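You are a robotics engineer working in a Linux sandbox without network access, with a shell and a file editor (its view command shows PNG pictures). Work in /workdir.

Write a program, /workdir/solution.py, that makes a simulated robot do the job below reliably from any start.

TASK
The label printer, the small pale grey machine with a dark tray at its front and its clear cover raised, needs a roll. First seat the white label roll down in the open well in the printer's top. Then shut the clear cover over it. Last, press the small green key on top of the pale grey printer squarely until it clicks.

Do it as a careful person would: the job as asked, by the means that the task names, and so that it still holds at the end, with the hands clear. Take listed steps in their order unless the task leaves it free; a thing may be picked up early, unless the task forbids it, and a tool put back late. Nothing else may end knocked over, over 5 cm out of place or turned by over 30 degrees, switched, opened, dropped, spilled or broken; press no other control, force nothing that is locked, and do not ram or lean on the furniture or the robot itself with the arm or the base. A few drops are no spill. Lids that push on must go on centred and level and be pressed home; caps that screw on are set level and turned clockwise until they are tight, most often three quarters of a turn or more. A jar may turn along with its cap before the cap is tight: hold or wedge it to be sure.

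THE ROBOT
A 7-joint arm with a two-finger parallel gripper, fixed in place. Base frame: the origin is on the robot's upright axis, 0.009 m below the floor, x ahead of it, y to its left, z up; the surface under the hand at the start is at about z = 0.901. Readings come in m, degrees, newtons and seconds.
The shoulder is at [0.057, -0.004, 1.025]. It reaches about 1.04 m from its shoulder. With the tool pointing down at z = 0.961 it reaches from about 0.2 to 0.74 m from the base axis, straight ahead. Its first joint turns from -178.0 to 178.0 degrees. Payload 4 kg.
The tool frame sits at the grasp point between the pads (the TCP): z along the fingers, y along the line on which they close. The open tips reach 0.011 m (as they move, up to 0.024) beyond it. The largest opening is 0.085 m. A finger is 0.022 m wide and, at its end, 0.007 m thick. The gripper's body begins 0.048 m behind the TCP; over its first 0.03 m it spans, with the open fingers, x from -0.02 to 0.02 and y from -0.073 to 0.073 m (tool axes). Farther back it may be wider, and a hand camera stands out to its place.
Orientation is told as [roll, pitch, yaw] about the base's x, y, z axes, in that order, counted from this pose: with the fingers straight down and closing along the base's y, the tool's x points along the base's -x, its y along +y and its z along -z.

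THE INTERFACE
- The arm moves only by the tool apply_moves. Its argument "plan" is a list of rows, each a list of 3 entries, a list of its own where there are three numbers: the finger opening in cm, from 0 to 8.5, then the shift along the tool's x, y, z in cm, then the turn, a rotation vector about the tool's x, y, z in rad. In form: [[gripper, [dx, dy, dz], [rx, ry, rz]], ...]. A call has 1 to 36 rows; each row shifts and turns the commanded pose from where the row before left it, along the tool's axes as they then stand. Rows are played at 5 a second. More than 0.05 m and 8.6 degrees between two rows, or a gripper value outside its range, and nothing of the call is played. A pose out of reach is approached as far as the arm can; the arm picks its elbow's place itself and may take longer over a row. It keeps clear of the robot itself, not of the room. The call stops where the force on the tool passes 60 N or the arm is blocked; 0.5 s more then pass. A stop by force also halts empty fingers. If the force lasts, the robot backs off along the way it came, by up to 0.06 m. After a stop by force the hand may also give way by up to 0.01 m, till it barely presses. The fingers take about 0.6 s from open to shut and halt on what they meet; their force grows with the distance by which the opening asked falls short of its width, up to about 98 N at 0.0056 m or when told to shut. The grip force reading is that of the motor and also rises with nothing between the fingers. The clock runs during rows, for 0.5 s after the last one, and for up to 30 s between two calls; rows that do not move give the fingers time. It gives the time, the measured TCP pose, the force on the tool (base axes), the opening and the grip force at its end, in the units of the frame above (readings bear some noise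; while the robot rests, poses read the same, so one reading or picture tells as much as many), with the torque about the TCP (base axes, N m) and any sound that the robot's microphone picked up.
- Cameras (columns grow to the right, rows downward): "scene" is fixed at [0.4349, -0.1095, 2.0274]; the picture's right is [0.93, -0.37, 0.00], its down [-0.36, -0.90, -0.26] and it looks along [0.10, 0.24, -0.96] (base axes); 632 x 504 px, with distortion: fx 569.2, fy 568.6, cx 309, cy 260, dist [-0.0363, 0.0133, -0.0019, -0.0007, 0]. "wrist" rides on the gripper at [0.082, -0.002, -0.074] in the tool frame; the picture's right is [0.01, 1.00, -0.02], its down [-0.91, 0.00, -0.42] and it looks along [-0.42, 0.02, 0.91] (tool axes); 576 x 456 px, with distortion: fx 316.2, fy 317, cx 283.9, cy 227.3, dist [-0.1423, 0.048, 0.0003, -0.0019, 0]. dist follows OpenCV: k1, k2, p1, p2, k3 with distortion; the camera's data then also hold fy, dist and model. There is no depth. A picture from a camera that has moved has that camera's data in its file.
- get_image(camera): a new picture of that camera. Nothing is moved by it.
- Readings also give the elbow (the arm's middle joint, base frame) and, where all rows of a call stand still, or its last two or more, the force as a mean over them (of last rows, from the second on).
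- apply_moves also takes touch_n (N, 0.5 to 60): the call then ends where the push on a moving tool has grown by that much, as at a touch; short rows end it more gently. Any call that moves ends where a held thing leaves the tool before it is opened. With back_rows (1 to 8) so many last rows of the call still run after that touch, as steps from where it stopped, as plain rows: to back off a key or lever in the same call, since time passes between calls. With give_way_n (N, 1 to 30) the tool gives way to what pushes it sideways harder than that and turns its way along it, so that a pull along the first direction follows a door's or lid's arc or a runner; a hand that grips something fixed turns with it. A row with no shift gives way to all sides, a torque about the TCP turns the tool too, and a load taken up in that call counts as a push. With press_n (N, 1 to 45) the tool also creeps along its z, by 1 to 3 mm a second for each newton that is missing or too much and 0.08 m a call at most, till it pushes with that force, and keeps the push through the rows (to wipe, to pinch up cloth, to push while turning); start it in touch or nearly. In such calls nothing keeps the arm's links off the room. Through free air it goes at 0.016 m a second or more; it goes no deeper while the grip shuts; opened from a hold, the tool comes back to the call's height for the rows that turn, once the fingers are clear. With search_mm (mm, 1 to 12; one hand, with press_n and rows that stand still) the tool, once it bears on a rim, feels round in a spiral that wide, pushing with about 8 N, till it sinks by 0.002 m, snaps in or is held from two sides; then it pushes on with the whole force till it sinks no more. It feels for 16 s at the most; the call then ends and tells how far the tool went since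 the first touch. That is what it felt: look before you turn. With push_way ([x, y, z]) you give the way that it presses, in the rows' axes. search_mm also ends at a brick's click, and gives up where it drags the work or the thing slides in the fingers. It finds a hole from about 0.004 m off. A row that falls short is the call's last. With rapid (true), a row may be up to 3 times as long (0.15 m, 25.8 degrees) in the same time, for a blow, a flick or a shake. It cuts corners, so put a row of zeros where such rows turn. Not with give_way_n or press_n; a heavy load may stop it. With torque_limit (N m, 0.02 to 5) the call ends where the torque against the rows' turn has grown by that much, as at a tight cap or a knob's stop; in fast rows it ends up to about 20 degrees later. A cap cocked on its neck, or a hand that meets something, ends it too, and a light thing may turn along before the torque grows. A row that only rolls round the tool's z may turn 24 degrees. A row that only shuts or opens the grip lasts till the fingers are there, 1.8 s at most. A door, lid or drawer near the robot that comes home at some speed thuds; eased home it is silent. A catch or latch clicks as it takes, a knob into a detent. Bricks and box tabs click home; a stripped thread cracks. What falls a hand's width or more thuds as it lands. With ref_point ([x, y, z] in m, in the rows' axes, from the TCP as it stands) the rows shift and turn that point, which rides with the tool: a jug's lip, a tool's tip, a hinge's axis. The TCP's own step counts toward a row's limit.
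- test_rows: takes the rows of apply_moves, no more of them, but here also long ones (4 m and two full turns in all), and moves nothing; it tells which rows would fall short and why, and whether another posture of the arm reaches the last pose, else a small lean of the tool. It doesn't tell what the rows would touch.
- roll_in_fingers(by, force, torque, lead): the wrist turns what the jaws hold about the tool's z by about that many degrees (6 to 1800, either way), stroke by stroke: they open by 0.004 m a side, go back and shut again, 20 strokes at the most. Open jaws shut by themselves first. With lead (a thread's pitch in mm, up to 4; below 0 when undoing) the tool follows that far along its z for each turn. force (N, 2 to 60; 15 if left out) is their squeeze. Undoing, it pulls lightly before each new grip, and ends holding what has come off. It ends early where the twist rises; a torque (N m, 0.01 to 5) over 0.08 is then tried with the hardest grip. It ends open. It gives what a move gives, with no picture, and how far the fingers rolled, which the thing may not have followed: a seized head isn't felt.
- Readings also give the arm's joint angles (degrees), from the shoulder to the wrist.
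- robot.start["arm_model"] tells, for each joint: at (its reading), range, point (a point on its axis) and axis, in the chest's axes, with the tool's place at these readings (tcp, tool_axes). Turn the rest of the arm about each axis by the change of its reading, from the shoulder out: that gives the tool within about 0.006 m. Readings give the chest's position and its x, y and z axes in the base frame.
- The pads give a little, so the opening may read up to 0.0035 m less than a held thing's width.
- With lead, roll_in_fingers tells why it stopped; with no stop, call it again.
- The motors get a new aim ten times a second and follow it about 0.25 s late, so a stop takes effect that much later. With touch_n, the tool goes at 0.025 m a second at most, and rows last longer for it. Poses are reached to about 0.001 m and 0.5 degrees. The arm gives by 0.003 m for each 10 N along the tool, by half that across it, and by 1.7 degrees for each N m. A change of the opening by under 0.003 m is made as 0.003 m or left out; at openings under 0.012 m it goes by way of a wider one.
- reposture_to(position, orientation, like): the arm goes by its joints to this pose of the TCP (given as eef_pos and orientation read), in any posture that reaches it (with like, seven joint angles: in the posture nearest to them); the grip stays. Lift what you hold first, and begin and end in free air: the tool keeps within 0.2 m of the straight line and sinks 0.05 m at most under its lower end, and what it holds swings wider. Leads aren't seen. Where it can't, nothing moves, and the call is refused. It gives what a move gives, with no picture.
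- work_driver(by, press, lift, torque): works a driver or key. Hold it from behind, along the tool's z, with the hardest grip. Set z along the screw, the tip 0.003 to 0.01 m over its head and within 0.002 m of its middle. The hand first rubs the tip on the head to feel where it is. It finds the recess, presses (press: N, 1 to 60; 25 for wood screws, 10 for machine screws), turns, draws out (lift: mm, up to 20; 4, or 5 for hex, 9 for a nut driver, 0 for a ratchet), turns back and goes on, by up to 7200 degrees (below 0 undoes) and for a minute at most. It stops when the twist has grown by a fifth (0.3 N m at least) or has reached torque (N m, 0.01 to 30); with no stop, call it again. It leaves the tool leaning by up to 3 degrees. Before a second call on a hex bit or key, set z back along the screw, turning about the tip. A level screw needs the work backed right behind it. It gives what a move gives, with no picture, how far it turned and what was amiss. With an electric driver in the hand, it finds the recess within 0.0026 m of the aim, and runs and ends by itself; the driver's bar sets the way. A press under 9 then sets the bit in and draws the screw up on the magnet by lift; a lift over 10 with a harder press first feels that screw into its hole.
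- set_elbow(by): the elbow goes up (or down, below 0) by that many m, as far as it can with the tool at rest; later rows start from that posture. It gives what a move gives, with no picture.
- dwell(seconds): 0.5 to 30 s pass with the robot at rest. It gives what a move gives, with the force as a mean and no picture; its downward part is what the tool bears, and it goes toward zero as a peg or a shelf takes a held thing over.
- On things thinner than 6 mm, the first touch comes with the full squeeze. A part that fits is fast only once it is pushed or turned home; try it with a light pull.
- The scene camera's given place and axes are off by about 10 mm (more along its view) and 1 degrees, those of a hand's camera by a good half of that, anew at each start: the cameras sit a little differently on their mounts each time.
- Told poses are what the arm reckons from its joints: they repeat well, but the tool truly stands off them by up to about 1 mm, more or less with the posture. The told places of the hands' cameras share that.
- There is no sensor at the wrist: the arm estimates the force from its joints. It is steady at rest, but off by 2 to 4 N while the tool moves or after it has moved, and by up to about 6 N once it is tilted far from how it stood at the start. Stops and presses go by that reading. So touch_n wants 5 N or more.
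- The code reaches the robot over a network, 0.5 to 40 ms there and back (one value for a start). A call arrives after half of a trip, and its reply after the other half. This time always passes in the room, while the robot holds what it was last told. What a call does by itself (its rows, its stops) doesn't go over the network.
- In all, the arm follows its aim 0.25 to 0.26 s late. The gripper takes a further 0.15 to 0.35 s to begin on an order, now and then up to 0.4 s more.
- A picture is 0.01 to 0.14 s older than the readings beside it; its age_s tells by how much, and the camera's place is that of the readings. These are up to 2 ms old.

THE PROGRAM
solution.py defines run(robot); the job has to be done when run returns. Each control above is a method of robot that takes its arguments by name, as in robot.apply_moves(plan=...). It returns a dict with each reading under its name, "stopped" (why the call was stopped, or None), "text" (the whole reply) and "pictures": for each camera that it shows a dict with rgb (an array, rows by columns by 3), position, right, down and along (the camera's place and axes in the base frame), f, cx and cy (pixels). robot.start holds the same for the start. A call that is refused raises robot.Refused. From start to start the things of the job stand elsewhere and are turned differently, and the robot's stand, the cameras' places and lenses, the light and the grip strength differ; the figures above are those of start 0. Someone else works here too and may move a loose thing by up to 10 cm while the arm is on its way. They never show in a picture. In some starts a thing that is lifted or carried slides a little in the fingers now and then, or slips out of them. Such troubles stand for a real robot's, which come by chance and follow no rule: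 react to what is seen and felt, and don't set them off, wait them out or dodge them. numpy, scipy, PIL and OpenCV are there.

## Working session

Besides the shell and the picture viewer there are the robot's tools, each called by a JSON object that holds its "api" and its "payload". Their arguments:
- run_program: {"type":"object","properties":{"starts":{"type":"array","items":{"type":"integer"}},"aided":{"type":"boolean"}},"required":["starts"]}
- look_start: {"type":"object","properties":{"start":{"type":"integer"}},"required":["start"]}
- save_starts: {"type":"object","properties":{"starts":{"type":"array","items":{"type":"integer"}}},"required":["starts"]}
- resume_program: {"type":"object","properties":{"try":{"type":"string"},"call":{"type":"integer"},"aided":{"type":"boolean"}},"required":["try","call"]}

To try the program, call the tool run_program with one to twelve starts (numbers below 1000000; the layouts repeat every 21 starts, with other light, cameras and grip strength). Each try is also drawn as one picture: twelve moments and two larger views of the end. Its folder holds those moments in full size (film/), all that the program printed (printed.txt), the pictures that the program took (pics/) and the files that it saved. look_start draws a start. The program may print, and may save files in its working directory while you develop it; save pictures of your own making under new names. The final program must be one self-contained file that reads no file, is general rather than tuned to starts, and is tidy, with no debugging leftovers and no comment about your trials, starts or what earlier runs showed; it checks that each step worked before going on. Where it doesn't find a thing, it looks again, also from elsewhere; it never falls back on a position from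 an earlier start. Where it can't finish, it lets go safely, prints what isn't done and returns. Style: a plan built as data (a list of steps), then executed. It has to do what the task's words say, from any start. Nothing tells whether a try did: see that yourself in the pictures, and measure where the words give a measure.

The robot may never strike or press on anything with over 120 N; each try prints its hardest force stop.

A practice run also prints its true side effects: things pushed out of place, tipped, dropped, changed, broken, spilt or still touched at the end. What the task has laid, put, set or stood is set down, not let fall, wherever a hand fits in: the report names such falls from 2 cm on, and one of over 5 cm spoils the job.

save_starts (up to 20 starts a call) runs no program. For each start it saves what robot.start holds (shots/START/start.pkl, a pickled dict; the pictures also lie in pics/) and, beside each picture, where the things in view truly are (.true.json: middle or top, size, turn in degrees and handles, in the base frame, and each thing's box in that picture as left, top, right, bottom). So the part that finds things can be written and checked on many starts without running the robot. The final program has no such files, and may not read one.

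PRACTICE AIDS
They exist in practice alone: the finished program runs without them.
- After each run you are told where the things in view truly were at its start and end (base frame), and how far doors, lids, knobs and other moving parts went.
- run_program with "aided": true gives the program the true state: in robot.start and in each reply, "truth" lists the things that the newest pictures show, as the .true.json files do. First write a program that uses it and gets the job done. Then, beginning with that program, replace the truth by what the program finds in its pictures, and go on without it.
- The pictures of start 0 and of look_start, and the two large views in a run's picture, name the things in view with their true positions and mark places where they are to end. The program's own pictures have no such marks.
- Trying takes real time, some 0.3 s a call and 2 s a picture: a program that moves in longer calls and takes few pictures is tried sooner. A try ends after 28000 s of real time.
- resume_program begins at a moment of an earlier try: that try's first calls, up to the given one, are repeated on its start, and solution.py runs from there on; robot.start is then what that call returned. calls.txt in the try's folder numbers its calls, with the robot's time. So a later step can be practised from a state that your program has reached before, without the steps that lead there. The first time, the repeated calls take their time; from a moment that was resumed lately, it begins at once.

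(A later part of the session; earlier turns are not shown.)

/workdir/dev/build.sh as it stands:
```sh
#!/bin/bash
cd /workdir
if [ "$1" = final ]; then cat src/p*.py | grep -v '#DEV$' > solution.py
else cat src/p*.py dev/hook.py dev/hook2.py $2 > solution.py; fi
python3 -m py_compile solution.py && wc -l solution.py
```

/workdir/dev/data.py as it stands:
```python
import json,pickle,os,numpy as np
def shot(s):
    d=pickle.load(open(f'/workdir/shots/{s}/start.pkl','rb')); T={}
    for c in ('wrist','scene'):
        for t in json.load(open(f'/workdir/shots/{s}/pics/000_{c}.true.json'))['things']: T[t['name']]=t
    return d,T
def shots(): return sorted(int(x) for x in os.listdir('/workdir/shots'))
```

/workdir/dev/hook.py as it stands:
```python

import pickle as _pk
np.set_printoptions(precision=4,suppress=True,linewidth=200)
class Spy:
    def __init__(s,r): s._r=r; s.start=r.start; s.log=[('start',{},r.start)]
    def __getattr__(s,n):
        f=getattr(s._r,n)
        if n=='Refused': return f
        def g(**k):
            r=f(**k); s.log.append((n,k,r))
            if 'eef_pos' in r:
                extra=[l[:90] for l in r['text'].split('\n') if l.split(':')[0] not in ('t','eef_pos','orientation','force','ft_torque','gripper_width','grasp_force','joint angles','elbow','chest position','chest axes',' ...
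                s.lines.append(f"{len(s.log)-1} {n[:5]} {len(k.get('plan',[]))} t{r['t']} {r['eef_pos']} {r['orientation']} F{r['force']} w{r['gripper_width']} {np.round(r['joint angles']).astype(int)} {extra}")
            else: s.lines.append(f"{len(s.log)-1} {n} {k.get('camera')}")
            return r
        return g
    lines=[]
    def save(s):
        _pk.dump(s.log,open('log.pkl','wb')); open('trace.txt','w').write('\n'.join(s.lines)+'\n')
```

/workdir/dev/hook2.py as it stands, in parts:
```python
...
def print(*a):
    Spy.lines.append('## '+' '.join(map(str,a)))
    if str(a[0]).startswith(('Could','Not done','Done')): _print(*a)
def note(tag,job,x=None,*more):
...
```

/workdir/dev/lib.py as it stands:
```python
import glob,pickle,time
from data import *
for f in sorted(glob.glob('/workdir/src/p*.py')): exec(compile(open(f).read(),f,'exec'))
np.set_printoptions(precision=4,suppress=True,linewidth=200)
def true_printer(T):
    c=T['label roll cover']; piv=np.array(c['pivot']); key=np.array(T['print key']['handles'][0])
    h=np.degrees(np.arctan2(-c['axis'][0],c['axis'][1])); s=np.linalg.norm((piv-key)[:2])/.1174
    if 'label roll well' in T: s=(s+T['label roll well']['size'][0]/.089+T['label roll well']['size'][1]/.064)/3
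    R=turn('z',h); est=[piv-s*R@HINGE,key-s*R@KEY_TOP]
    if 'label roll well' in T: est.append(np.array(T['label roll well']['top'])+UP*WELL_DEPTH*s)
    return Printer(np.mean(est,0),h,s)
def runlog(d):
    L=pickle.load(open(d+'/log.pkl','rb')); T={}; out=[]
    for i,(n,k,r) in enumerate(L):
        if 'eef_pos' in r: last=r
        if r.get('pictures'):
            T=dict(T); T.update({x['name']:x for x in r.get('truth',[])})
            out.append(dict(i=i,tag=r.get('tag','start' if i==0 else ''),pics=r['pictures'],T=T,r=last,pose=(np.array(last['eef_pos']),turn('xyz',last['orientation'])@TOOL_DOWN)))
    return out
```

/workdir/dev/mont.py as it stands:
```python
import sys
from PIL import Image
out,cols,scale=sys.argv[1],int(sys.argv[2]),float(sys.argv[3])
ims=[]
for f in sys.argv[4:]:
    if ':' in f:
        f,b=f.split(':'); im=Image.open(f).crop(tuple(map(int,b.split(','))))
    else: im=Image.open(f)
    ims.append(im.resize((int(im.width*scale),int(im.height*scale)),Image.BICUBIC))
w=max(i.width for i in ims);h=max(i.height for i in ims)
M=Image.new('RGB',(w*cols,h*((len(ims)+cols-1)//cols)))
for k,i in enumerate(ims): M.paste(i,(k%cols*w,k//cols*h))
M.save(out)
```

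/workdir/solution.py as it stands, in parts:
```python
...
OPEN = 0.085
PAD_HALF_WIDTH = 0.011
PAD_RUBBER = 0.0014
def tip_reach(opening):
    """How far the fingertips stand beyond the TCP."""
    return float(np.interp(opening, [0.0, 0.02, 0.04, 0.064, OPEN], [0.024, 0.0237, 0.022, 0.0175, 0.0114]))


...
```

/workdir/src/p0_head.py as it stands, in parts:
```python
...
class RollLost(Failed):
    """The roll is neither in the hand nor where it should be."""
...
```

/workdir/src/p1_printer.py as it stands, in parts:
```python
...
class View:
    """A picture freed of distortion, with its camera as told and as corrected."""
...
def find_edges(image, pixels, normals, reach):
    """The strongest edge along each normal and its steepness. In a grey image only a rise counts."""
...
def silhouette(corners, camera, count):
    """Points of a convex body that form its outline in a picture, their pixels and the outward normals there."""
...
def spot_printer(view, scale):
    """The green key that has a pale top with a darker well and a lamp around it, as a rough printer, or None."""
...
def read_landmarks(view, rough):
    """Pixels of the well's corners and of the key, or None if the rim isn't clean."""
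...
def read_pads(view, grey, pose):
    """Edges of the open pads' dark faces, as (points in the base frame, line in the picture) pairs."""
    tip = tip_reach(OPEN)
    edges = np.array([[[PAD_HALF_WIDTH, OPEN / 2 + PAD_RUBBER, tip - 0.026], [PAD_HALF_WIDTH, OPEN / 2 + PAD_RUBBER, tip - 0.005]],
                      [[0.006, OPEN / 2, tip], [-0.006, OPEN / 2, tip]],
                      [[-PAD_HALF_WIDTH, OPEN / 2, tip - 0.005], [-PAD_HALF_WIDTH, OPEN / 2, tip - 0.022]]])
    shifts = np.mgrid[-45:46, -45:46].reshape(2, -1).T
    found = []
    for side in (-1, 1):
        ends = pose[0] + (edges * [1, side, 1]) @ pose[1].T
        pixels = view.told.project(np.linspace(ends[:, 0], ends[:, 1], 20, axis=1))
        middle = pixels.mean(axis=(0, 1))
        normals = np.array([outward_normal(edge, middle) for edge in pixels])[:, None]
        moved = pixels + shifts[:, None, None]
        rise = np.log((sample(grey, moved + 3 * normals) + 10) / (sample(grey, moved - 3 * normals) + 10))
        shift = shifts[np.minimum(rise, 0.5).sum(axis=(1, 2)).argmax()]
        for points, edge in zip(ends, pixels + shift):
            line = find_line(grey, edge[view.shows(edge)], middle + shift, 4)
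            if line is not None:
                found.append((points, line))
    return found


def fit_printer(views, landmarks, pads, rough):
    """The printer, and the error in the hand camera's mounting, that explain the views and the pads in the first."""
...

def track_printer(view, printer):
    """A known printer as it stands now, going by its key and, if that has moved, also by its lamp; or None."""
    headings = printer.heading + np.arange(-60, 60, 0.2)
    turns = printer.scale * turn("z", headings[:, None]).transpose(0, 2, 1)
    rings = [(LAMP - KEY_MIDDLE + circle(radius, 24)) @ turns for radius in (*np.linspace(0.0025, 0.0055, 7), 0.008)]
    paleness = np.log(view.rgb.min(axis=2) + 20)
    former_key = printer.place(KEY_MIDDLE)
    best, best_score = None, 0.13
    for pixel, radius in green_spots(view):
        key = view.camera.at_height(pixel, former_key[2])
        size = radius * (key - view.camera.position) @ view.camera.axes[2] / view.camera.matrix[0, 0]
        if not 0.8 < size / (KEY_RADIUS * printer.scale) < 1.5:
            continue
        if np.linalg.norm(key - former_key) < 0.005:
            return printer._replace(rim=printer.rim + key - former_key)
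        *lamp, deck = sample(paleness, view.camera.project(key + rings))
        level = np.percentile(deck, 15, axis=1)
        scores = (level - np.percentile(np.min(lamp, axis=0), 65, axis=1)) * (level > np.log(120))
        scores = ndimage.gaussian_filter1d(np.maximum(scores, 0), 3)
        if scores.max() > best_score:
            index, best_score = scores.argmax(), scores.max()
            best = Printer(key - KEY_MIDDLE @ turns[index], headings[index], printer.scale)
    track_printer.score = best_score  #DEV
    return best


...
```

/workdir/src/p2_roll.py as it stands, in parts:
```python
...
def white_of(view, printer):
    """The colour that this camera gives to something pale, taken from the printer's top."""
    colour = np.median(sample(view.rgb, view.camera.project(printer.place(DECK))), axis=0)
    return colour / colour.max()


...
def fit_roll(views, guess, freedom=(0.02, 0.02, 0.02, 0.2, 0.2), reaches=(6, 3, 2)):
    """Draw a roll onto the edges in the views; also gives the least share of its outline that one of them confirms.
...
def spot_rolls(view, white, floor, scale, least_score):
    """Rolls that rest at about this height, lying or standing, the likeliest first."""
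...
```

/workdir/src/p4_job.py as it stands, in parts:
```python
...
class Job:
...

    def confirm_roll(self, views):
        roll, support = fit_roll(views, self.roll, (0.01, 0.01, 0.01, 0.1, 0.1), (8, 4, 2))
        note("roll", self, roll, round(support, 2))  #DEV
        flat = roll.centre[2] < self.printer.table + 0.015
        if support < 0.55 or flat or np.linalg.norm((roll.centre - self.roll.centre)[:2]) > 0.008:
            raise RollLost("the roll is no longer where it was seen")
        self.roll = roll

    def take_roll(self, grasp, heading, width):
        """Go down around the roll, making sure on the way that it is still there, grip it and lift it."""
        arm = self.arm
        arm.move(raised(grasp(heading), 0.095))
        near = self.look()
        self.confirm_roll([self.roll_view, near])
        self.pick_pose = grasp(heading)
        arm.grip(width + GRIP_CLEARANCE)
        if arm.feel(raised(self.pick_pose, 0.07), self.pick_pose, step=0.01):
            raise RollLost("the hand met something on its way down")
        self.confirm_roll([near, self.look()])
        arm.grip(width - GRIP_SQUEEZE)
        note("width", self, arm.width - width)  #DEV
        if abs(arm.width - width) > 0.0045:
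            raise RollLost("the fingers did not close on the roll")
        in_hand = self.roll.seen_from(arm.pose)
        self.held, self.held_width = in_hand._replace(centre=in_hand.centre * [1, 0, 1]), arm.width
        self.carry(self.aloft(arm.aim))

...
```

```bash
cd /workdir && sed -n 14,50p runs/013_start55/trace.txt | cut -c1-170; ls runs/013_start55/pics | grep png; python3 dev/mont.py /tmp/m.png 3 0.9 $(ls runs/013_start55/pics/*wrist.png | sed -n '7,15p')
```

```text
## printer [-0.7 -0.3  3.5 -0.2 -1.2] 5 6 1.4
14 apply 10 t21.9 [0.3413, -0.0612, 1.0626] [-0.1, 15.3, 170.0] F[2.4, 1.9, 1.5] w0.0851 [ -2 -14   8 117   2  62   0] []
15 get_image wrist
## roll [-0.1 -0.1  4.7] [1.0] False
## crowd 0
16 apply 4 t23.8 [0.3599, -0.055, 0.9824] [-0.1, 11.8, -166.9] F[1.2, -0.4, 3.1] w0.0851 [  1  -4  17 124  -6  49  33] []
17 get_image wrist
## roll [ 1.1 -0.   2.5] 0.57
18 apply 2 t25.2 [0.3598, -0.0551, 0.9834] [-0.1, 11.8, -166.9] F[-0.6, 1.0, 3.5] w0.071 [  1  -4  17 124  -6  50  32] []
19 apply 10 t29.6 [0.3611, -0.0553, 0.8856] [-0.2, 11.8, -166.9] F[2.5, 1.7, 2.8] w0.071 [ -2   8  17 135 -19  28  47] []
20 get_image wrist
## roll [14.4 97.   2.2] 0.06
## Could not pick up the roll: the roll is no longer where it was seen
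21 apply 5 t31.3 [0.3608, -0.0553, 1.0107] [-0.1, 11.8, -166.9] F[1.7, 0.7, 1.5] w0.071 [  1  -6  16 120  -5  55  31] []
22 apply 2 t32.6 [0.361, -0.0554, 1.0103] [-0.1, 11.8, -166.9] F[1.7, 1.2, 1.9] w0.0851 [  1  -6  16 120  -5  55  31] []
23 apply 4 t33.9 [0.3393, -0.0651, 1.0631] [-0.3, 15.2, 169.0] F[1.0, 1.4, -0.3] w0.0851 [ -3 -14   9 117   2  62   0] []
24 get_image wrist
## roll [1.3 1.  4.7] [0.94] False
25 apply 3 t35.7 [0.3239, -0.1559, 1.0631] [-0.2, 15.0, 151.8] F[0.2, 2.4, 0.8] w0.0851 [-10 -12  17 115   4  61  -2] []
26 get_image wrist
## roll [-0.7 -1.1  5.1] [1.0] False
## crowd 0
27 apply 3 t37.8 [0.3463, -0.1546, 0.984] [-0.1, 11.8, 172.8] F[0.3, 0.0, 1.3] w0.0851 [ -8  -1  25 122  -6  49  30] []
28 get_image wrist
## roll [-0.6  0.3 -0.6] 0.5
## Could not pick up the roll: the roll is no longer where it was seen
29 apply 2 t38.7 [0.3468, -0.1543, 1.0097] [-0.1, 12.0, 172.7] F[-1.4, 0.0, -0.7] w0.0851 [ -8  -3  24 118  -5  54  28] []
30 apply 4 t40.2 [0.3229, -0.1573, 1.063] [0.2, 15.2, 151.2] F[1.9, 0.0, 1.0] w0.0851 [ -7 -12  20 116   6  61  -5] []
31 get_image wrist
## roll [0.2 0.4 3.9] [1.0] False
## crowd 0
32 apply 4 t42.5 [0.3475, -0.1532, 0.9829] [0.0, 12.0, 172.9] F[-1.5, 0.0, 2.7] w0.0851 [ -4  -2  29 122  -6  49  29] []
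33 get_image wrist
## roll [0.6 0.7 2.1] 0.74
34 apply 2 t43.8 [0.3474, -0.1533, 0.983] [0.0, 12.0, 172.9] F[-1.8, 0.4, 2.8] w0.071 [ -4  -2  29 122  -6  49  29] []
35 apply 10 t48.2 [0.3472, -0.1531, 0.8862] [0.0, 11.9, 172.8] F[0.2, -0.3, 2.8] w0.071 [-10  11  27 133 -22  29  48] []
36 get_image wrist
000_scene.png
000_wrist.png
004_wrist.png
006_wrist.png
008_wrist.png
010_wrist.png
013_wrist.png
015_wrist.png
018_wrist.png
020_wrist.png
024_wrist.png
028_wrist.png
031_wrist.png
033_wrist.png
036_wrist.png
039_wrist.png
043_wrist.png
046_wrist.png
049_wrist.png
051_wrist.png
053_wrist.png
062_wrist.png
082_wrist.png
```

View /tmp/m.png

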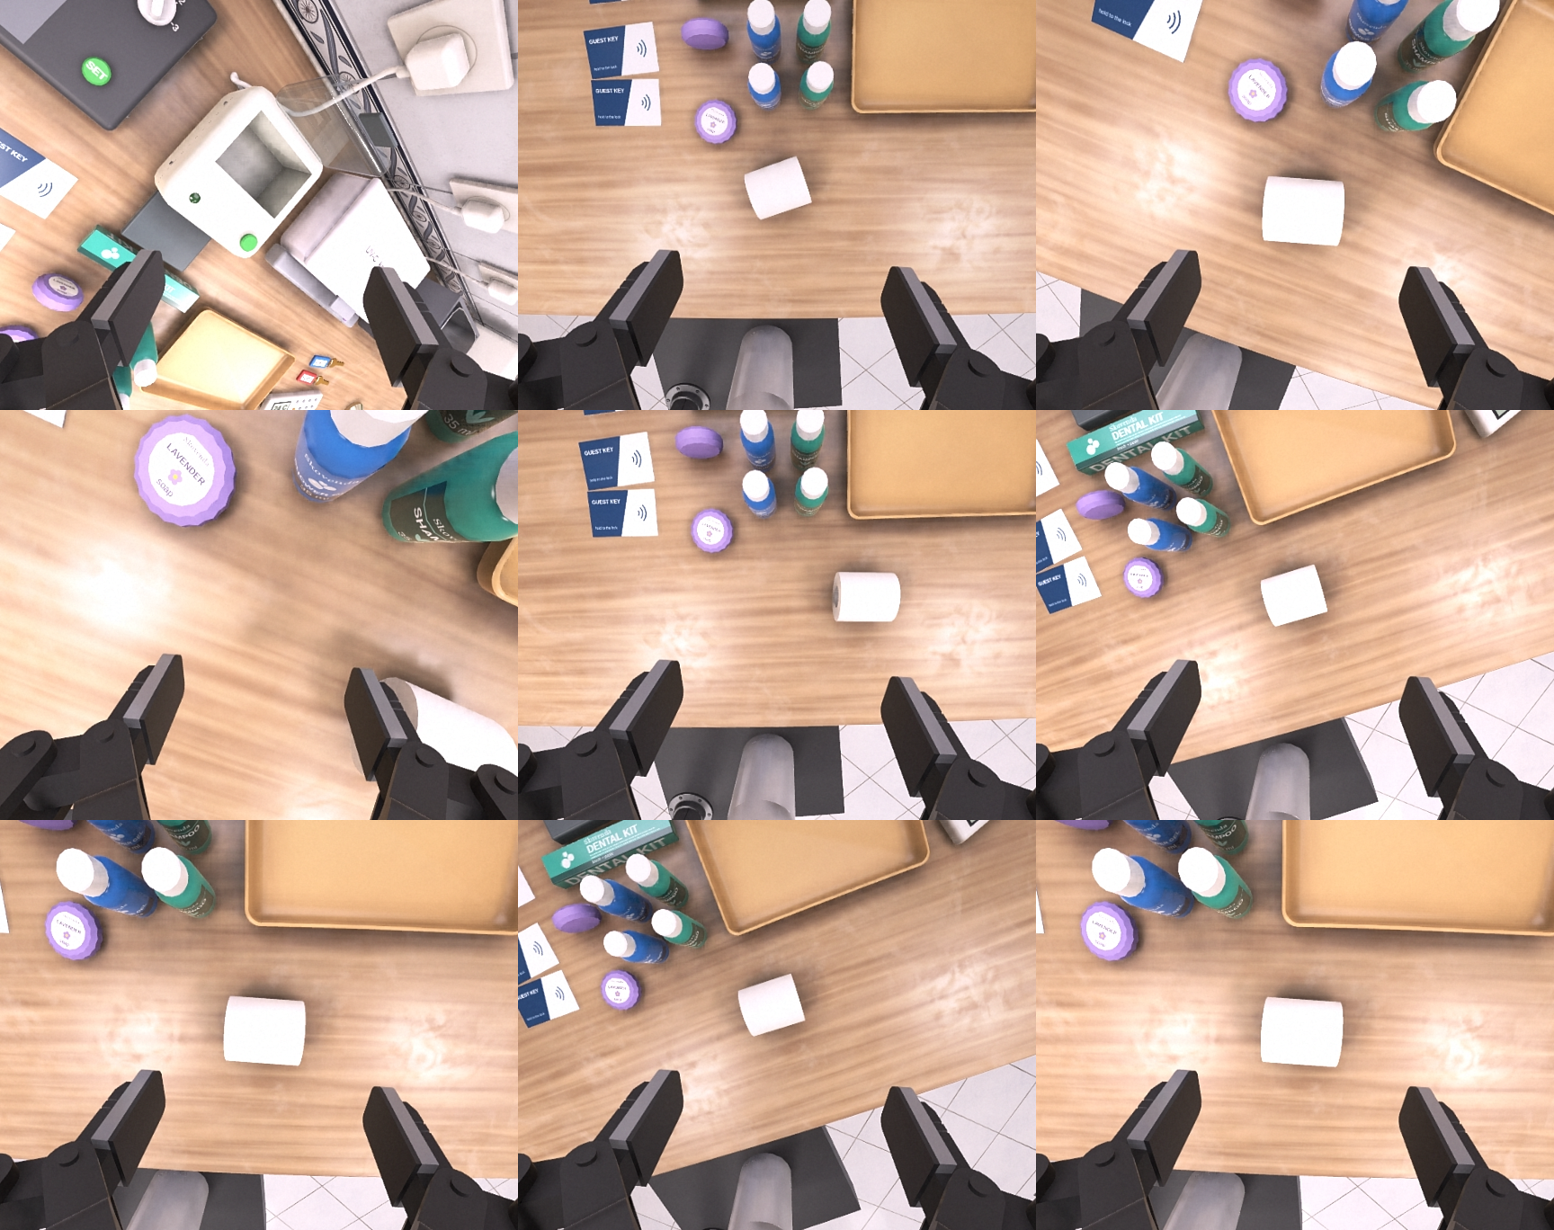

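```bash
cd /workdir && cat > dev/t10.py <<'E'
from lib import *
import sys
def calibrate(L):
    W=[e for e in L if 'wrist' in e['pics']][2:7]
    views,lm,poses=[],[],[]; sc=1.0
    for e in W:
        v=View(e['pics']['wrist']); r=spot_printer(v,sc); p=read_landmarks(v,r) if r else None
        if p is not None:
            views.append(v); lm.append(p); poses.append(e['pose']); P=fit_printer(views,lm,[],r)[0]; sc=P.scale
    pads=read_pads(views[0],np.mean([v.grey for v in views],0),poses[0])
    P,me,mis=fit_printer(views,lm,pads,P)
    return P,me,white_of(views[-1],P)
if __name__=='__main__':
    L=runlog('runs/013_start55'); P,me,white=calibrate(L); print(P,me)
    E={e['i']:e for e in L}
    for a,b in((15,17),(26,28),(31,33),(33,36)):
        vs=[View(E[i]['pics']['wrist'],me) for i in (a,b)]
        print(a,b,[E[i]['pics']['wrist'].get('age_s') for i in (a,b)],E[b]['T']['label roll'])
        r=spot_rolls(vs[0],white,P.table,P.scale,.5)[0]
        r2,s=fit_roll(vs,r,(.01,.01,.01,.1,.1),(8,4,2)); print(' joint',s,r2.centre,r2.length,r2.radius)
        for v in vs:
            pts,px,n=silhouette(r2.rims,v.camera,24); e,st=find_edges(v.rgb,px,n,4); print('  ',((e-px)*n).sum(1).round(1))
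            r3,s3=fit_roll([v],r2,(.002,.002,.002,.02,.02),(3,2)); print('   single',s3,(r3.centre-r2.centre)*1e3)
E
cd /workdir && python3 dev/t10.py
```

```text
Printer(rim=array([ 0.7459, -0.0689,  0.9248]), heading=np.float64(-4.780641160028344), scale=np.float64(0.9238128452484499)) [ 0.0031  0.0043  0.0057  0.006  -0.0008  0.0036]
15 17 [0.101, 0.103] {'name': 'label roll', 'centre': [0.356, -0.056, 0.852], 'size': [0.06, 0.052, 0.052], 'yaw': -77.0, 'tilt': 0, 'foot_top_z': [0.826, 0.878]}
 joint 0.5694444444444444 [ 0.3571 -0.056   0.8545] 0.05930878466495047 0.02651342865863051
   [ 1.5  1.5  1.5  1.5  1.7  1.7  1.   0.5  0.5  0.2  0.2 -0.2 -1.2 -1.2 -1.  -1.  -1.  -1.  -0.5 -0.2  0.   0.   0.   0. ]
   single 1.0 [-1.1171 -0.2176  1.9538]
   [ 0.2  0.   0.2  0.2  0.   0.   0.   0.  -0.2  0.   0.  -0.2  0.   0.   0.   0.   0.2  0.2  0.2  0.2  0.2  0.2  0.   0.2]
   single 1.0 [0.2717 0.0162 0.4082]
26 28 [0.106, 0.126] {'name': 'label roll', 'centre': [0.343, -0.153, 0.853], 'size': [0.06, 0.052, 0.052], 'yaw': -97.0, 'tilt': 113, 'foot_top_z': [0.818, 0.887]}
 joint 0.5 [ 0.3424 -0.1527  0.8524] 0.05930878466495047 0.02651342865863051
   [ 1.2  1.2  1.   1.2  1.   1.   0.   0.   0.   0.  -0.2 -0.5  0.   0.  -0.2  0.   0.   0.   1.5  1.5  1.7  1.7  1.5  1.5]
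   single 1.0 [-0.1681 -1.1808  4.9011]
   [-0.5 -0.2  0.   0.   0.   0.   0.   0.  -0.2 -0.2  1.2  1.7  2.   2.   2.   1.7  1.7  1.7  1.7  1.7  1.7  1.7  0.2  0. ]
   single 1.0 [1.7896 0.3501 3.811 ]
31 33 [0.126, 0.13] {'name': 'label roll', 'centre': [0.343, -0.153, 0.853], 'size': [0.06, 0.052, 0.052], 'yaw': -97.0, 'tilt': 113, 'foot_top_z': [0.818, 0.887]}
 joint 0.7361111111111112 [ 0.3436 -0.1523  0.8551] 0.05930878466495047 0.02651342865863051
   [ 0.7  0.5  0.7  0.7  0.7  0.7  0.2  0.   0.2  0.2  0.  -0.5 -0.2 -0.2 -0.2 -0.2 -0.2 -0.2  0.2  0.2  0.2  0.5  0.5  0.2]
   single 1.0 [-0.3512 -0.2563  1.6144]
   [-0.2  0.   0.2  0.2  0.   0.   0.   0.   0.  -0.2  0.5  0.5  0.5  0.5  0.7  0.2  1.5  1.5  1.5  1.2  1.2  1.2  0.2  0. ]
   single 1.0 [ 1.1077 -0.0314  1.891 ]
33 36 [0.13, 0.109] {'name': 'label roll', 'centre': [0.343, -0.153, 0.853], 'size': [0.06, 0.052, 0.052], 'yaw': -97.0, 'tilt': 113, 'foot_top_z': [0.818, 0.887]}
 joint 0.8611111111111112 [ 0.3437 -0.1526  0.8546] 0.05930878466495047 0.02651342865863051
   [-0.2  0.   0.2  0.2  0.2  0.2  0.5  0.5  0.5  0.5  0.7  0.7  1.   0.7  1.   0.7  1.2  1.2  1.   1.   1.   1.   0.  -0.2]
   single 1.0 [0.9735 0.203  2.3124]
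   [-0.2 -0.2 -0.2  0.2  0.2  0.2  0.2  0.2  0.2  0.2 -0.5 -0.5 -0.7 -0.7 -0.2 -0.2  0.2  0.2  0.2  0.2  0.  -0.2 -0.2  0.2]
   single 1.0 [-0.118   0.0284 -0.1959]
```

```bash
cd /workdir && python3 - <<'E'
p='src/p4_job.py'; s=open(p).read()
old=s[s.index("    def confirm_roll"):s.index("    def take_roll")]
new='''    def confirm_roll(self, views):
        """Refine the roll's place from two views, of which the later has to show it still there."""
        roll = fit_roll(views, self.roll, (0.01, 0.01, 0.01, 0.1, 0.1), (8, 4, 2))[0]
        latest, support = fit_roll(views[-1:], roll, (0.002, 0.002, 0.002, 0.02, 0.02), (3, 2))
        note("roll", self, roll, round(support, 2), (latest.centre - roll.centre).round(4))  #DEV
        moved = max(np.linalg.norm((roll.centre - self.roll.centre)[:2]), np.linalg.norm(latest.centre - roll.centre))
        flat = roll.centre[2] < self.printer.table + 0.015
        if support < 0.55 or flat or moved > 0.008:
            raise RollLost("the roll is no longer where it was seen")
        self.roll = roll

'''
s=s.replace(old,new); open(p,'w').write(s)
E
cat > dev/t11.py <<'E'
from t10 import *
from multiprocessing import Pool
def one(d):
    L=runlog(d); P,me,white=calibrate(L); E={e['i']:e for e in L}
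    T=open(d+'/trace.txt').read().split('\n'); out=[]; last=None; prev=None; roll=None
    for l in T:
        if 'get_image wrist' in l: last=int(l.split()[0])
        if l.startswith('## roll'):
            v=View(E[last]['pics']['wrist'],me)
            if l.endswith(('True','False')):
                r=spot_rolls(v,white,P.table,P.scale,.42); roll=r[0] if r else None; prev=v
            elif roll is not None:
                r=fit_roll([prev,v],roll,(.01,.01,.01,.1,.1),(8,4,2)); r3,s3=fit_roll([v],r[0],(.002,.002,.002,.02,.02),(3,2))
                t=np.array(E[last]['T']['label roll']['centre'])
                out.append(f"{d[5:]} {last} joint {r[1]:.2f} single {s3:.2f} errJ {((r[0].centre-t)*1e3).round(1)} dS {((r3.centre-r[0].centre)*1e3).round(1)}")
                roll=r[0]; prev=v
    return out
if __name__=='__main__':
    with Pool(6) as p:
        for o in p.map(one,sorted(glob.glob('runs/013*')+glob.glob('runs/012*'))): print('\n'.join(o))
E
python3 dev/t11.py
```

```text
012_start42 16 joint 1.00 single 1.00 errJ [0.6 0.6 1. ] dS [ 0.1 -0.1  0.1]
012_start42 19 joint 0.92 single 0.92 errJ [0.6 0.4 0.6] dS [ 0.1 -0.2 -0. ]
012_start42 30 joint 0.96 single 0.96 errJ [0.5 0.2 1.3] dS [ 0.1 -0.1 -0. ]
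012_start42 33 joint 0.86 single 0.86 errJ [ 0.5 -0.   0.9] dS [-0.1 -0.1 -0.3]
012_start42 62 joint 1.00 single 1.00 errJ [0.3 0.6 1.7] dS [-0.1  0.1  0. ]
012_start42 65 joint 1.00 single 1.00 errJ [0.4 0.6 0.4] dS [-0.1  0.1 -0. ]
012_start42 76 joint 1.00 single 1.00 errJ [0.6 0.4 1.2] dS [ 0.1 -0.1 -0. ]
012_start42 79 joint 0.94 single 0.97 errJ [ 0.7 -0.2  0.8] dS [ 0.  -0.  -0.1]
012_start43 17 joint 1.00 single 1.00 errJ [-0.1  0.7  2.1] dS [ 0.1  0.1 -0. ]
012_start43 20 joint 0.89 single 0.92 errJ [-0.   0.9  1.6] dS [0.2 0.2 0. ]
012_start43 51 joint 0.76 single 0.86 errJ [-0.8  0.8  0.5] dS [ 1.5 -0.1  1.6]
012_start43 54 joint 0.75 single 0.74 errJ [0.5 0.7 1.4] dS [ 0.4 -0.   0.1]
012_start43 65 joint 1.00 single 1.00 errJ [0.3 0.1 2.6] dS [ 0.  -0.  -0.1]
012_start43 68 joint 1.00 single 1.00 errJ [0.1 0.1 1.7] dS [-0.   0.  -0.1]
012_start45 17 joint 1.00 single 1.00 errJ [-0.9  1.1 -0.4] dS [ 0.2 -0.  -0.4]
012_start45 20 joint 0.93 single 0.93 errJ [-0.7  1.1 -0.9] dS [ 0. -0.  0.]
012_start45 55 joint 0.47 single 0.67 errJ [-1.3  1.4 -2.4] dS [ 0.3 -1.6  2.9]
012_start45 64 joint 0.65 single 0.67 errJ [-0.7  1.  -0.9] dS [ 0.2 -0.6  1. ]
012_start45 67 joint 0.56 single 0.56 errJ [-0.6  0.6 -0.8] dS [ 0.1 -0.1  0.1]
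012_start47 17 joint 1.00 single 1.00 errJ [0.  0.1 0.1] dS [ 0.   0.  -0.1]
012_start47 20 joint 0.00 single 0.00 errJ [-7.  75.1 -1. ] dS [0. 0. 0.]
012_start47 28 joint 1.00 single 1.00 errJ [ 0.5 -0.1  0.2] dS [ 0.4 -0.   0.7]
012_start47 31 joint 0.74 single 1.00 errJ [ 0.1 -0.1  0.1] dS [-0.8 -0.  -0.9]
012_start47 59 joint 1.00 single 1.00 errJ [1.  0.3 1. ] dS [-0.2  0.1 -0.3]
012_start47 62 joint 1.00 single 1.00 errJ [0.4 0.4 0.2] dS [-0.3 -0.1 -0.2]
012_start48 17 joint 1.00 single 1.00 errJ [ 1.4 -0.6  1. ] dS [-0.2  0.4 -0.7]
012_start48 20 joint 1.00 single 1.00 errJ [ 1.1 -0.1 -0.3] dS [-0. -0.  0.]
012_start48 28 joint 1.00 single 1.00 errJ [ 0.6 -0.9 -0.1] dS [-0.1  0.  -0. ]
012_start48 31 joint 1.00 single 1.00 errJ [ 0.6 -0.8 -0.2] dS [ 0.   0.1 -0.1]
012_start48 62 joint 1.00 single 1.00 errJ [ 0.7 -0.5 -0.5] dS [-0.1 -0.1 -0.1]
012_start48 65 joint 1.00 single 0.99 errJ [ 0.3 -0.7 -0.1] dS [-0.2  0.2 -0.1]
013_start21 20 joint 1.00 single 1.00 errJ [-0.1 -0.7  2.4] dS [0.2 0.1 0.2]
013_start21 23 joint 0.72 single 0.93 errJ [ 0.1 -0.3  0.8] dS [0.2 0.2 0.2]
013_start21 35 joint 1.00 single 1.00 errJ [ 0.  -0.1  2. ] dS [0.5 0.3 1. ]
013_start21 38 joint 1.00 single 1.00 errJ [0.3 0.1 1. ] dS [ 0.   0.1 -0.1]
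013_start22 21 joint 1.00 single 1.00 errJ [0.4 1.  3.2] dS [ 0.1  0.1 -0.2]
013_start22 24 joint 0.94 single 0.96 errJ [0.3 1.1 1.5] dS [ 0.1 -0.  -0. ]
013_start23 16 joint 1.00 single 1.00 errJ [0.1 0.7 1.6] dS [-0.  -0.2 -0.3]
013_start23 19 joint 0.06 single 0.11 errJ [-5.8 90.6  0.7] dS [0.9 0.6 1.9]
013_start23 27 joint 1.00 single 1.00 errJ [0.2 0.9 1.5] dS [ 0.1 -0.1  0. ]
013_start23 30 joint 1.00 single 1.00 errJ [0.1 0.5 0.9] dS [-0.1 -0.  -0.2]
013_start24 16 joint 1.00 single 1.00 errJ [-0.5  0.2 -0.6] dS [-0.2  0.   0.1]
013_start24 19 joint 0.97 single 0.97 errJ [-0.6  0.4 -0.7] dS [ 0.   0.1 -0.1]
013_start54 17 joint 1.00 single 1.00 errJ [-1.2 -0.3  0.9] dS [-0.   0.3  0.5]
013_start54 27 joint 1.00 single 1.00 errJ [-0.3 -0.5  1.4] dS [-0.1  0.1 -0.1]
013_start54 30 joint 1.00 single 1.00 errJ [-0.3 -0.5  0.4] dS [0.1 0.2 0.1]
013_start55 17 joint 0.57 single 1.00 errJ [ 1.1 -0.   2.5] dS [0.3 0.  0.4]
013_start55 20 joint 0.06 single 0.10 errJ [14.4 97.   2.2] dS [-0.1  1.5  0.5]
013_start55 28 joint 0.50 single 1.00 errJ [-0.6  0.3 -0.6] dS [1.8 0.4 3.8]
013_start55 33 joint 0.74 single 1.00 errJ [0.6 0.7 2.1] dS [ 1.1 -0.   1.9]
013_start55 36 joint 0.83 single 1.00 errJ [0.7 0.4 1.6] dS [-0.1 -0.  -0.2]
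013_start56 21 joint 1.00 single 1.00 errJ [ 0.3 -0.7 -0.2] dS [-0.  -0.4  0.6]
013_start56 24 joint 0.94 single 0.94 errJ [ 0.1 -1.  -0. ] dS [ 0.  -0.1  0.1]
013_start56 36 joint 1.00 single 1.00 errJ [ 0.2 -0.7 -0. ] dS [ 0.  -0.4  0.7]
013_start56 39 joint 0.93 single 0.93 errJ [ 0.1 -1.   0.2] dS [-0.  0. -0.]
013_start57 21 joint 1.00 single 1.00 errJ [-0.4 -0.1  0.4] dS [ 0.1 -0.1  0. ]
013_start57 24 joint 0.06 single 0.11 errJ [ 24.8 -97.3  -0.4] dS [ 0.9 -0.  -0.5]
013_start57 32 joint 1.00 single 1.00 errJ [-1.3 -0.7  0.1] dS [ 0.1 -0.4  0.7]
013_start57 35 joint 1.00 single 1.00 errJ [-1.1 -0.8 -0.2] dS [ 0.1 -0.1  0.1]
013_start58 21 joint 0.94 single 1.00 errJ [-1.1 -1.1 -0.3] dS [-0.1 -0.4  0.9]
013_start58 24 joint 0.71 single 0.94 errJ [-0.8 -1.6  0.3] dS [ 0.3  0.4 -0.6]
013_start59 16 joint 1.00 single 1.00 errJ [ 0.1 -0.9  2.9] dS [0.4 0.1 0.5]
013_start59 19 joint 0.88 single 0.96 errJ [ 0.3 -0.6  1.2] dS [0.2 0.1 0.1]
013_start60 21 joint 0.81 single 1.00 errJ [-0.1 -0.4  2.6] dS [0.4 0.  0.5]
013_start60 24 joint 0.62 single 0.93 errJ [0.3 0.1 0.9] dS [0.3 0.1 0.2]
013_start61 17 joint 1.00 single 1.00 errJ [ 0.5 -0.7  2.2] dS [0.2 0.  0.3]
013_start61 20 joint 1.00 single 1.00 errJ [ 0.6 -0.8  1. ] dS [ 0.1 -0.   0. ]
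013_start61 27 joint 1.00 single 1.00 errJ [ 0.4 -0.2  1.9] dS [0.5 0.2 0.7]
013_start61 30 joint 0.97 single 0.97 errJ [ 0.6 -0.2  0.9] dS [-0.  -0.  -0.1]
```

```bash
cd /workdir && python3 - <<'E'
p='src/p4_job.py'; s=open(p).read()
s=s.replace("if support < 0.55 or flat or moved > 0.008:","if support < 0.5 or flat or moved > 0.008:"); open(p,'w').write(s)
p='src/p1_printer.py'; s=open(p).read()
old=s[s.index("    tip = tip_reach(OPEN)\n"):s.index("    shifts = np.mgrid[-45")]
new='''    tip, face, edge_x = tip_reach(OPEN), OPEN / 2, PAD_HALF_WIDTH
    edges = np.array([[[edge_x, face + PAD_RUBBER, tip - 0.026], [edge_x, face + PAD_RUBBER, tip - 0.005]],
                      [[0.006, face, tip], [-0.006, face, tip]],
                      [[-edge_x, face, tip - 0.005], [-edge_x, face, tip - 0.022]]])
'''
s=s.replace(old,new).replace("\n\n\n\ndef track_printer","\n\n\ndef track_printer"); open(p,'w').write(s)
E
dev/build.sh final
cat > dev/lint.py <<'E'
import ast,re,collections
s=open('/workdir/solution.py').read(); t=ast.parse(s); L=s.split('\n')
for i,l in enumerate(L,1):
    if len(l)>120: print('long',i)
    if l!=l.rstrip(): print('trail',i)
    if re.search(r'DEV|note\(|open\(|truth|pickle|TODO|sleep',l): print('sus',i,l)
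print('3 blanks',[s[:m.start()].count('\n') for m in re.finditer('\n\n\n\n',s)])
for n in t.body:
    if isinstance(n,(ast.FunctionDef,ast.ClassDef)) and (L[n.lineno-2] or L[n.lineno-3]) and not L[n.lineno-3].startswith('# ---'): print('spacing',n.lineno)
use=collections.Counter([n.id for n in ast.walk(t) if isinstance(n,ast.Name) and isinstance(n.ctx,ast.Load)]+[n.attr for n in ast.walk(t) if isinstance(n,ast.Attribute) and isinstance(n.ctx,ast.Load)])
for n in ast.walk(t):
    if isinstance(n,(ast.FunctionDef,ast.ClassDef)) and not use[n.name] and not n.name.startswith('__'): print('unused def',n.name)
    if isinstance(n,ast.Attribute) and isinstance(n.ctx,ast.Store) and not use[n.attr]: print('unused attr',n.attr)
    if isinstance(n,ast.alias) and not use[n.asname or n.name]: print('unused import',n.name)
    if isinstance(n,ast.Name) and isinstance(n.ctx,ast.Store) and not use[n.id] and n.id!='_': print('unused name',n.id,n.lineno)
    if isinstance(n,ast.FunctionDef):
        ld={m.id for m in ast.walk(n) if isinstance(m,ast.Name) and isinstance(m.ctx,ast.Load)}
        st={m.id for m in ast.walk(n) if isinstance(m,ast.Name) and isinstance(m.ctx,ast.Store)}|{a.arg for a in n.args.args}
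        if st-ld-{'_'}: print('unused local',n.name,st-ld-{'_'})
import builtins
defd={n.name for n in ast.walk(t) if isinstance(n,(ast.FunctionDef,ast.ClassDef,ast.ExceptHandler))}|{n.id for n in ast.walk(t) if isinstance(n,ast.Name) and isinstance(n.ctx,ast.Store)}|{n.arg for n in ast.walk(t) if isinstance(n,ast.arg)}|{n.asname or n.name for n in ast.walk(t) if isinstance(n,ast.alias)}|set(dir(builtins))
print('undefined',{n.id for n in ast.walk(t) if isinstance(n,ast.Name)}-defd)
E
python3 dev/lint.py; grep -n -B3 -A2 '^# ----' solution.py | head -80; grep -n 'print(' solution.py
```

```text
1136 solution.py
3 blanks []
unused def run
unused import cKDTree
undefined set()
20-    """The roll is neither in the hand nor where it should be."""
21-
22-
23:# ---------------------------------------------------------------- geometry
24-
25-def turn(axis, degrees):
--
55-    return pose[0] + UP * height, pose[1]
56-
57-
58:# ---------------------------------------------------------------- the hand
59-
60-OPEN = 0.085
--
80-    return np.array([[across * x, side * y, z] for x, y, z in sections for across in (-1, 0, 1) for side in (-1, 1)])
81-
82-
83:# ---------------------------------------------------------------- pictures
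84-
85-class Camera:
--
197-    return corners[:, None] + share * (np.roll(corners, -1, axis=0) - corners)[:, None]
198-
199-
200:# ---------------------------------------------------------------- the printer
201-# Its shape at scale 1, from the middle of the well's rim: x toward the hinge, y to the left, z up.
202-
--
368-    return float(angles[scores.argmax()]) if scores.max() > 0.45 else None
369-
370-
371:# ---------------------------------------------------------------- the roll
372-
373-ROLL_LENGTH, ROLL_RADIUS = 0.0642, 0.0287
--
524-    return free
525-
526-
527:# ---------------------------------------------------------------- the arm
528-
529-LIGHT_PUSH, HARDEST_PUSH = 8, 52
--
675-            self.play([[100 * opening, [0, 0, 0], [0, 0, 0]]] * 2)
676-
677-
678:# ---------------------------------------------------------------- the job
679-
680-WELL_LEAN, CATCH_LEAN, TIPPING_LEAN = 30, 38, 55
--
1086-            self.back_off()
1087-
1088-
1089:# ---------------------------------------------------------------- the plan
1090-
1091-Step = namedtuple("Step", "name action tries on_roll")
1112:        print(f"Could not {name}: {trouble}")
1133:            print("Not done: " + "; ".join(rest.name for rest in PLAN[index:]))
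1136:    print("Done: the roll is seated, the cover is shut and the key has clicked.")
```

```bash
cd /workdir && sed -i '/from scipy.spatial import cKDTree/d' src/p0_head.py && dev/build.sh final && python3 dev/lint.py && md5sum solution.py
```

```text
1135 solution.py
3 blanks []
unused def run
undefined set()
2ef2f887519c5f4512cdefdd65763df9  solution.py
```

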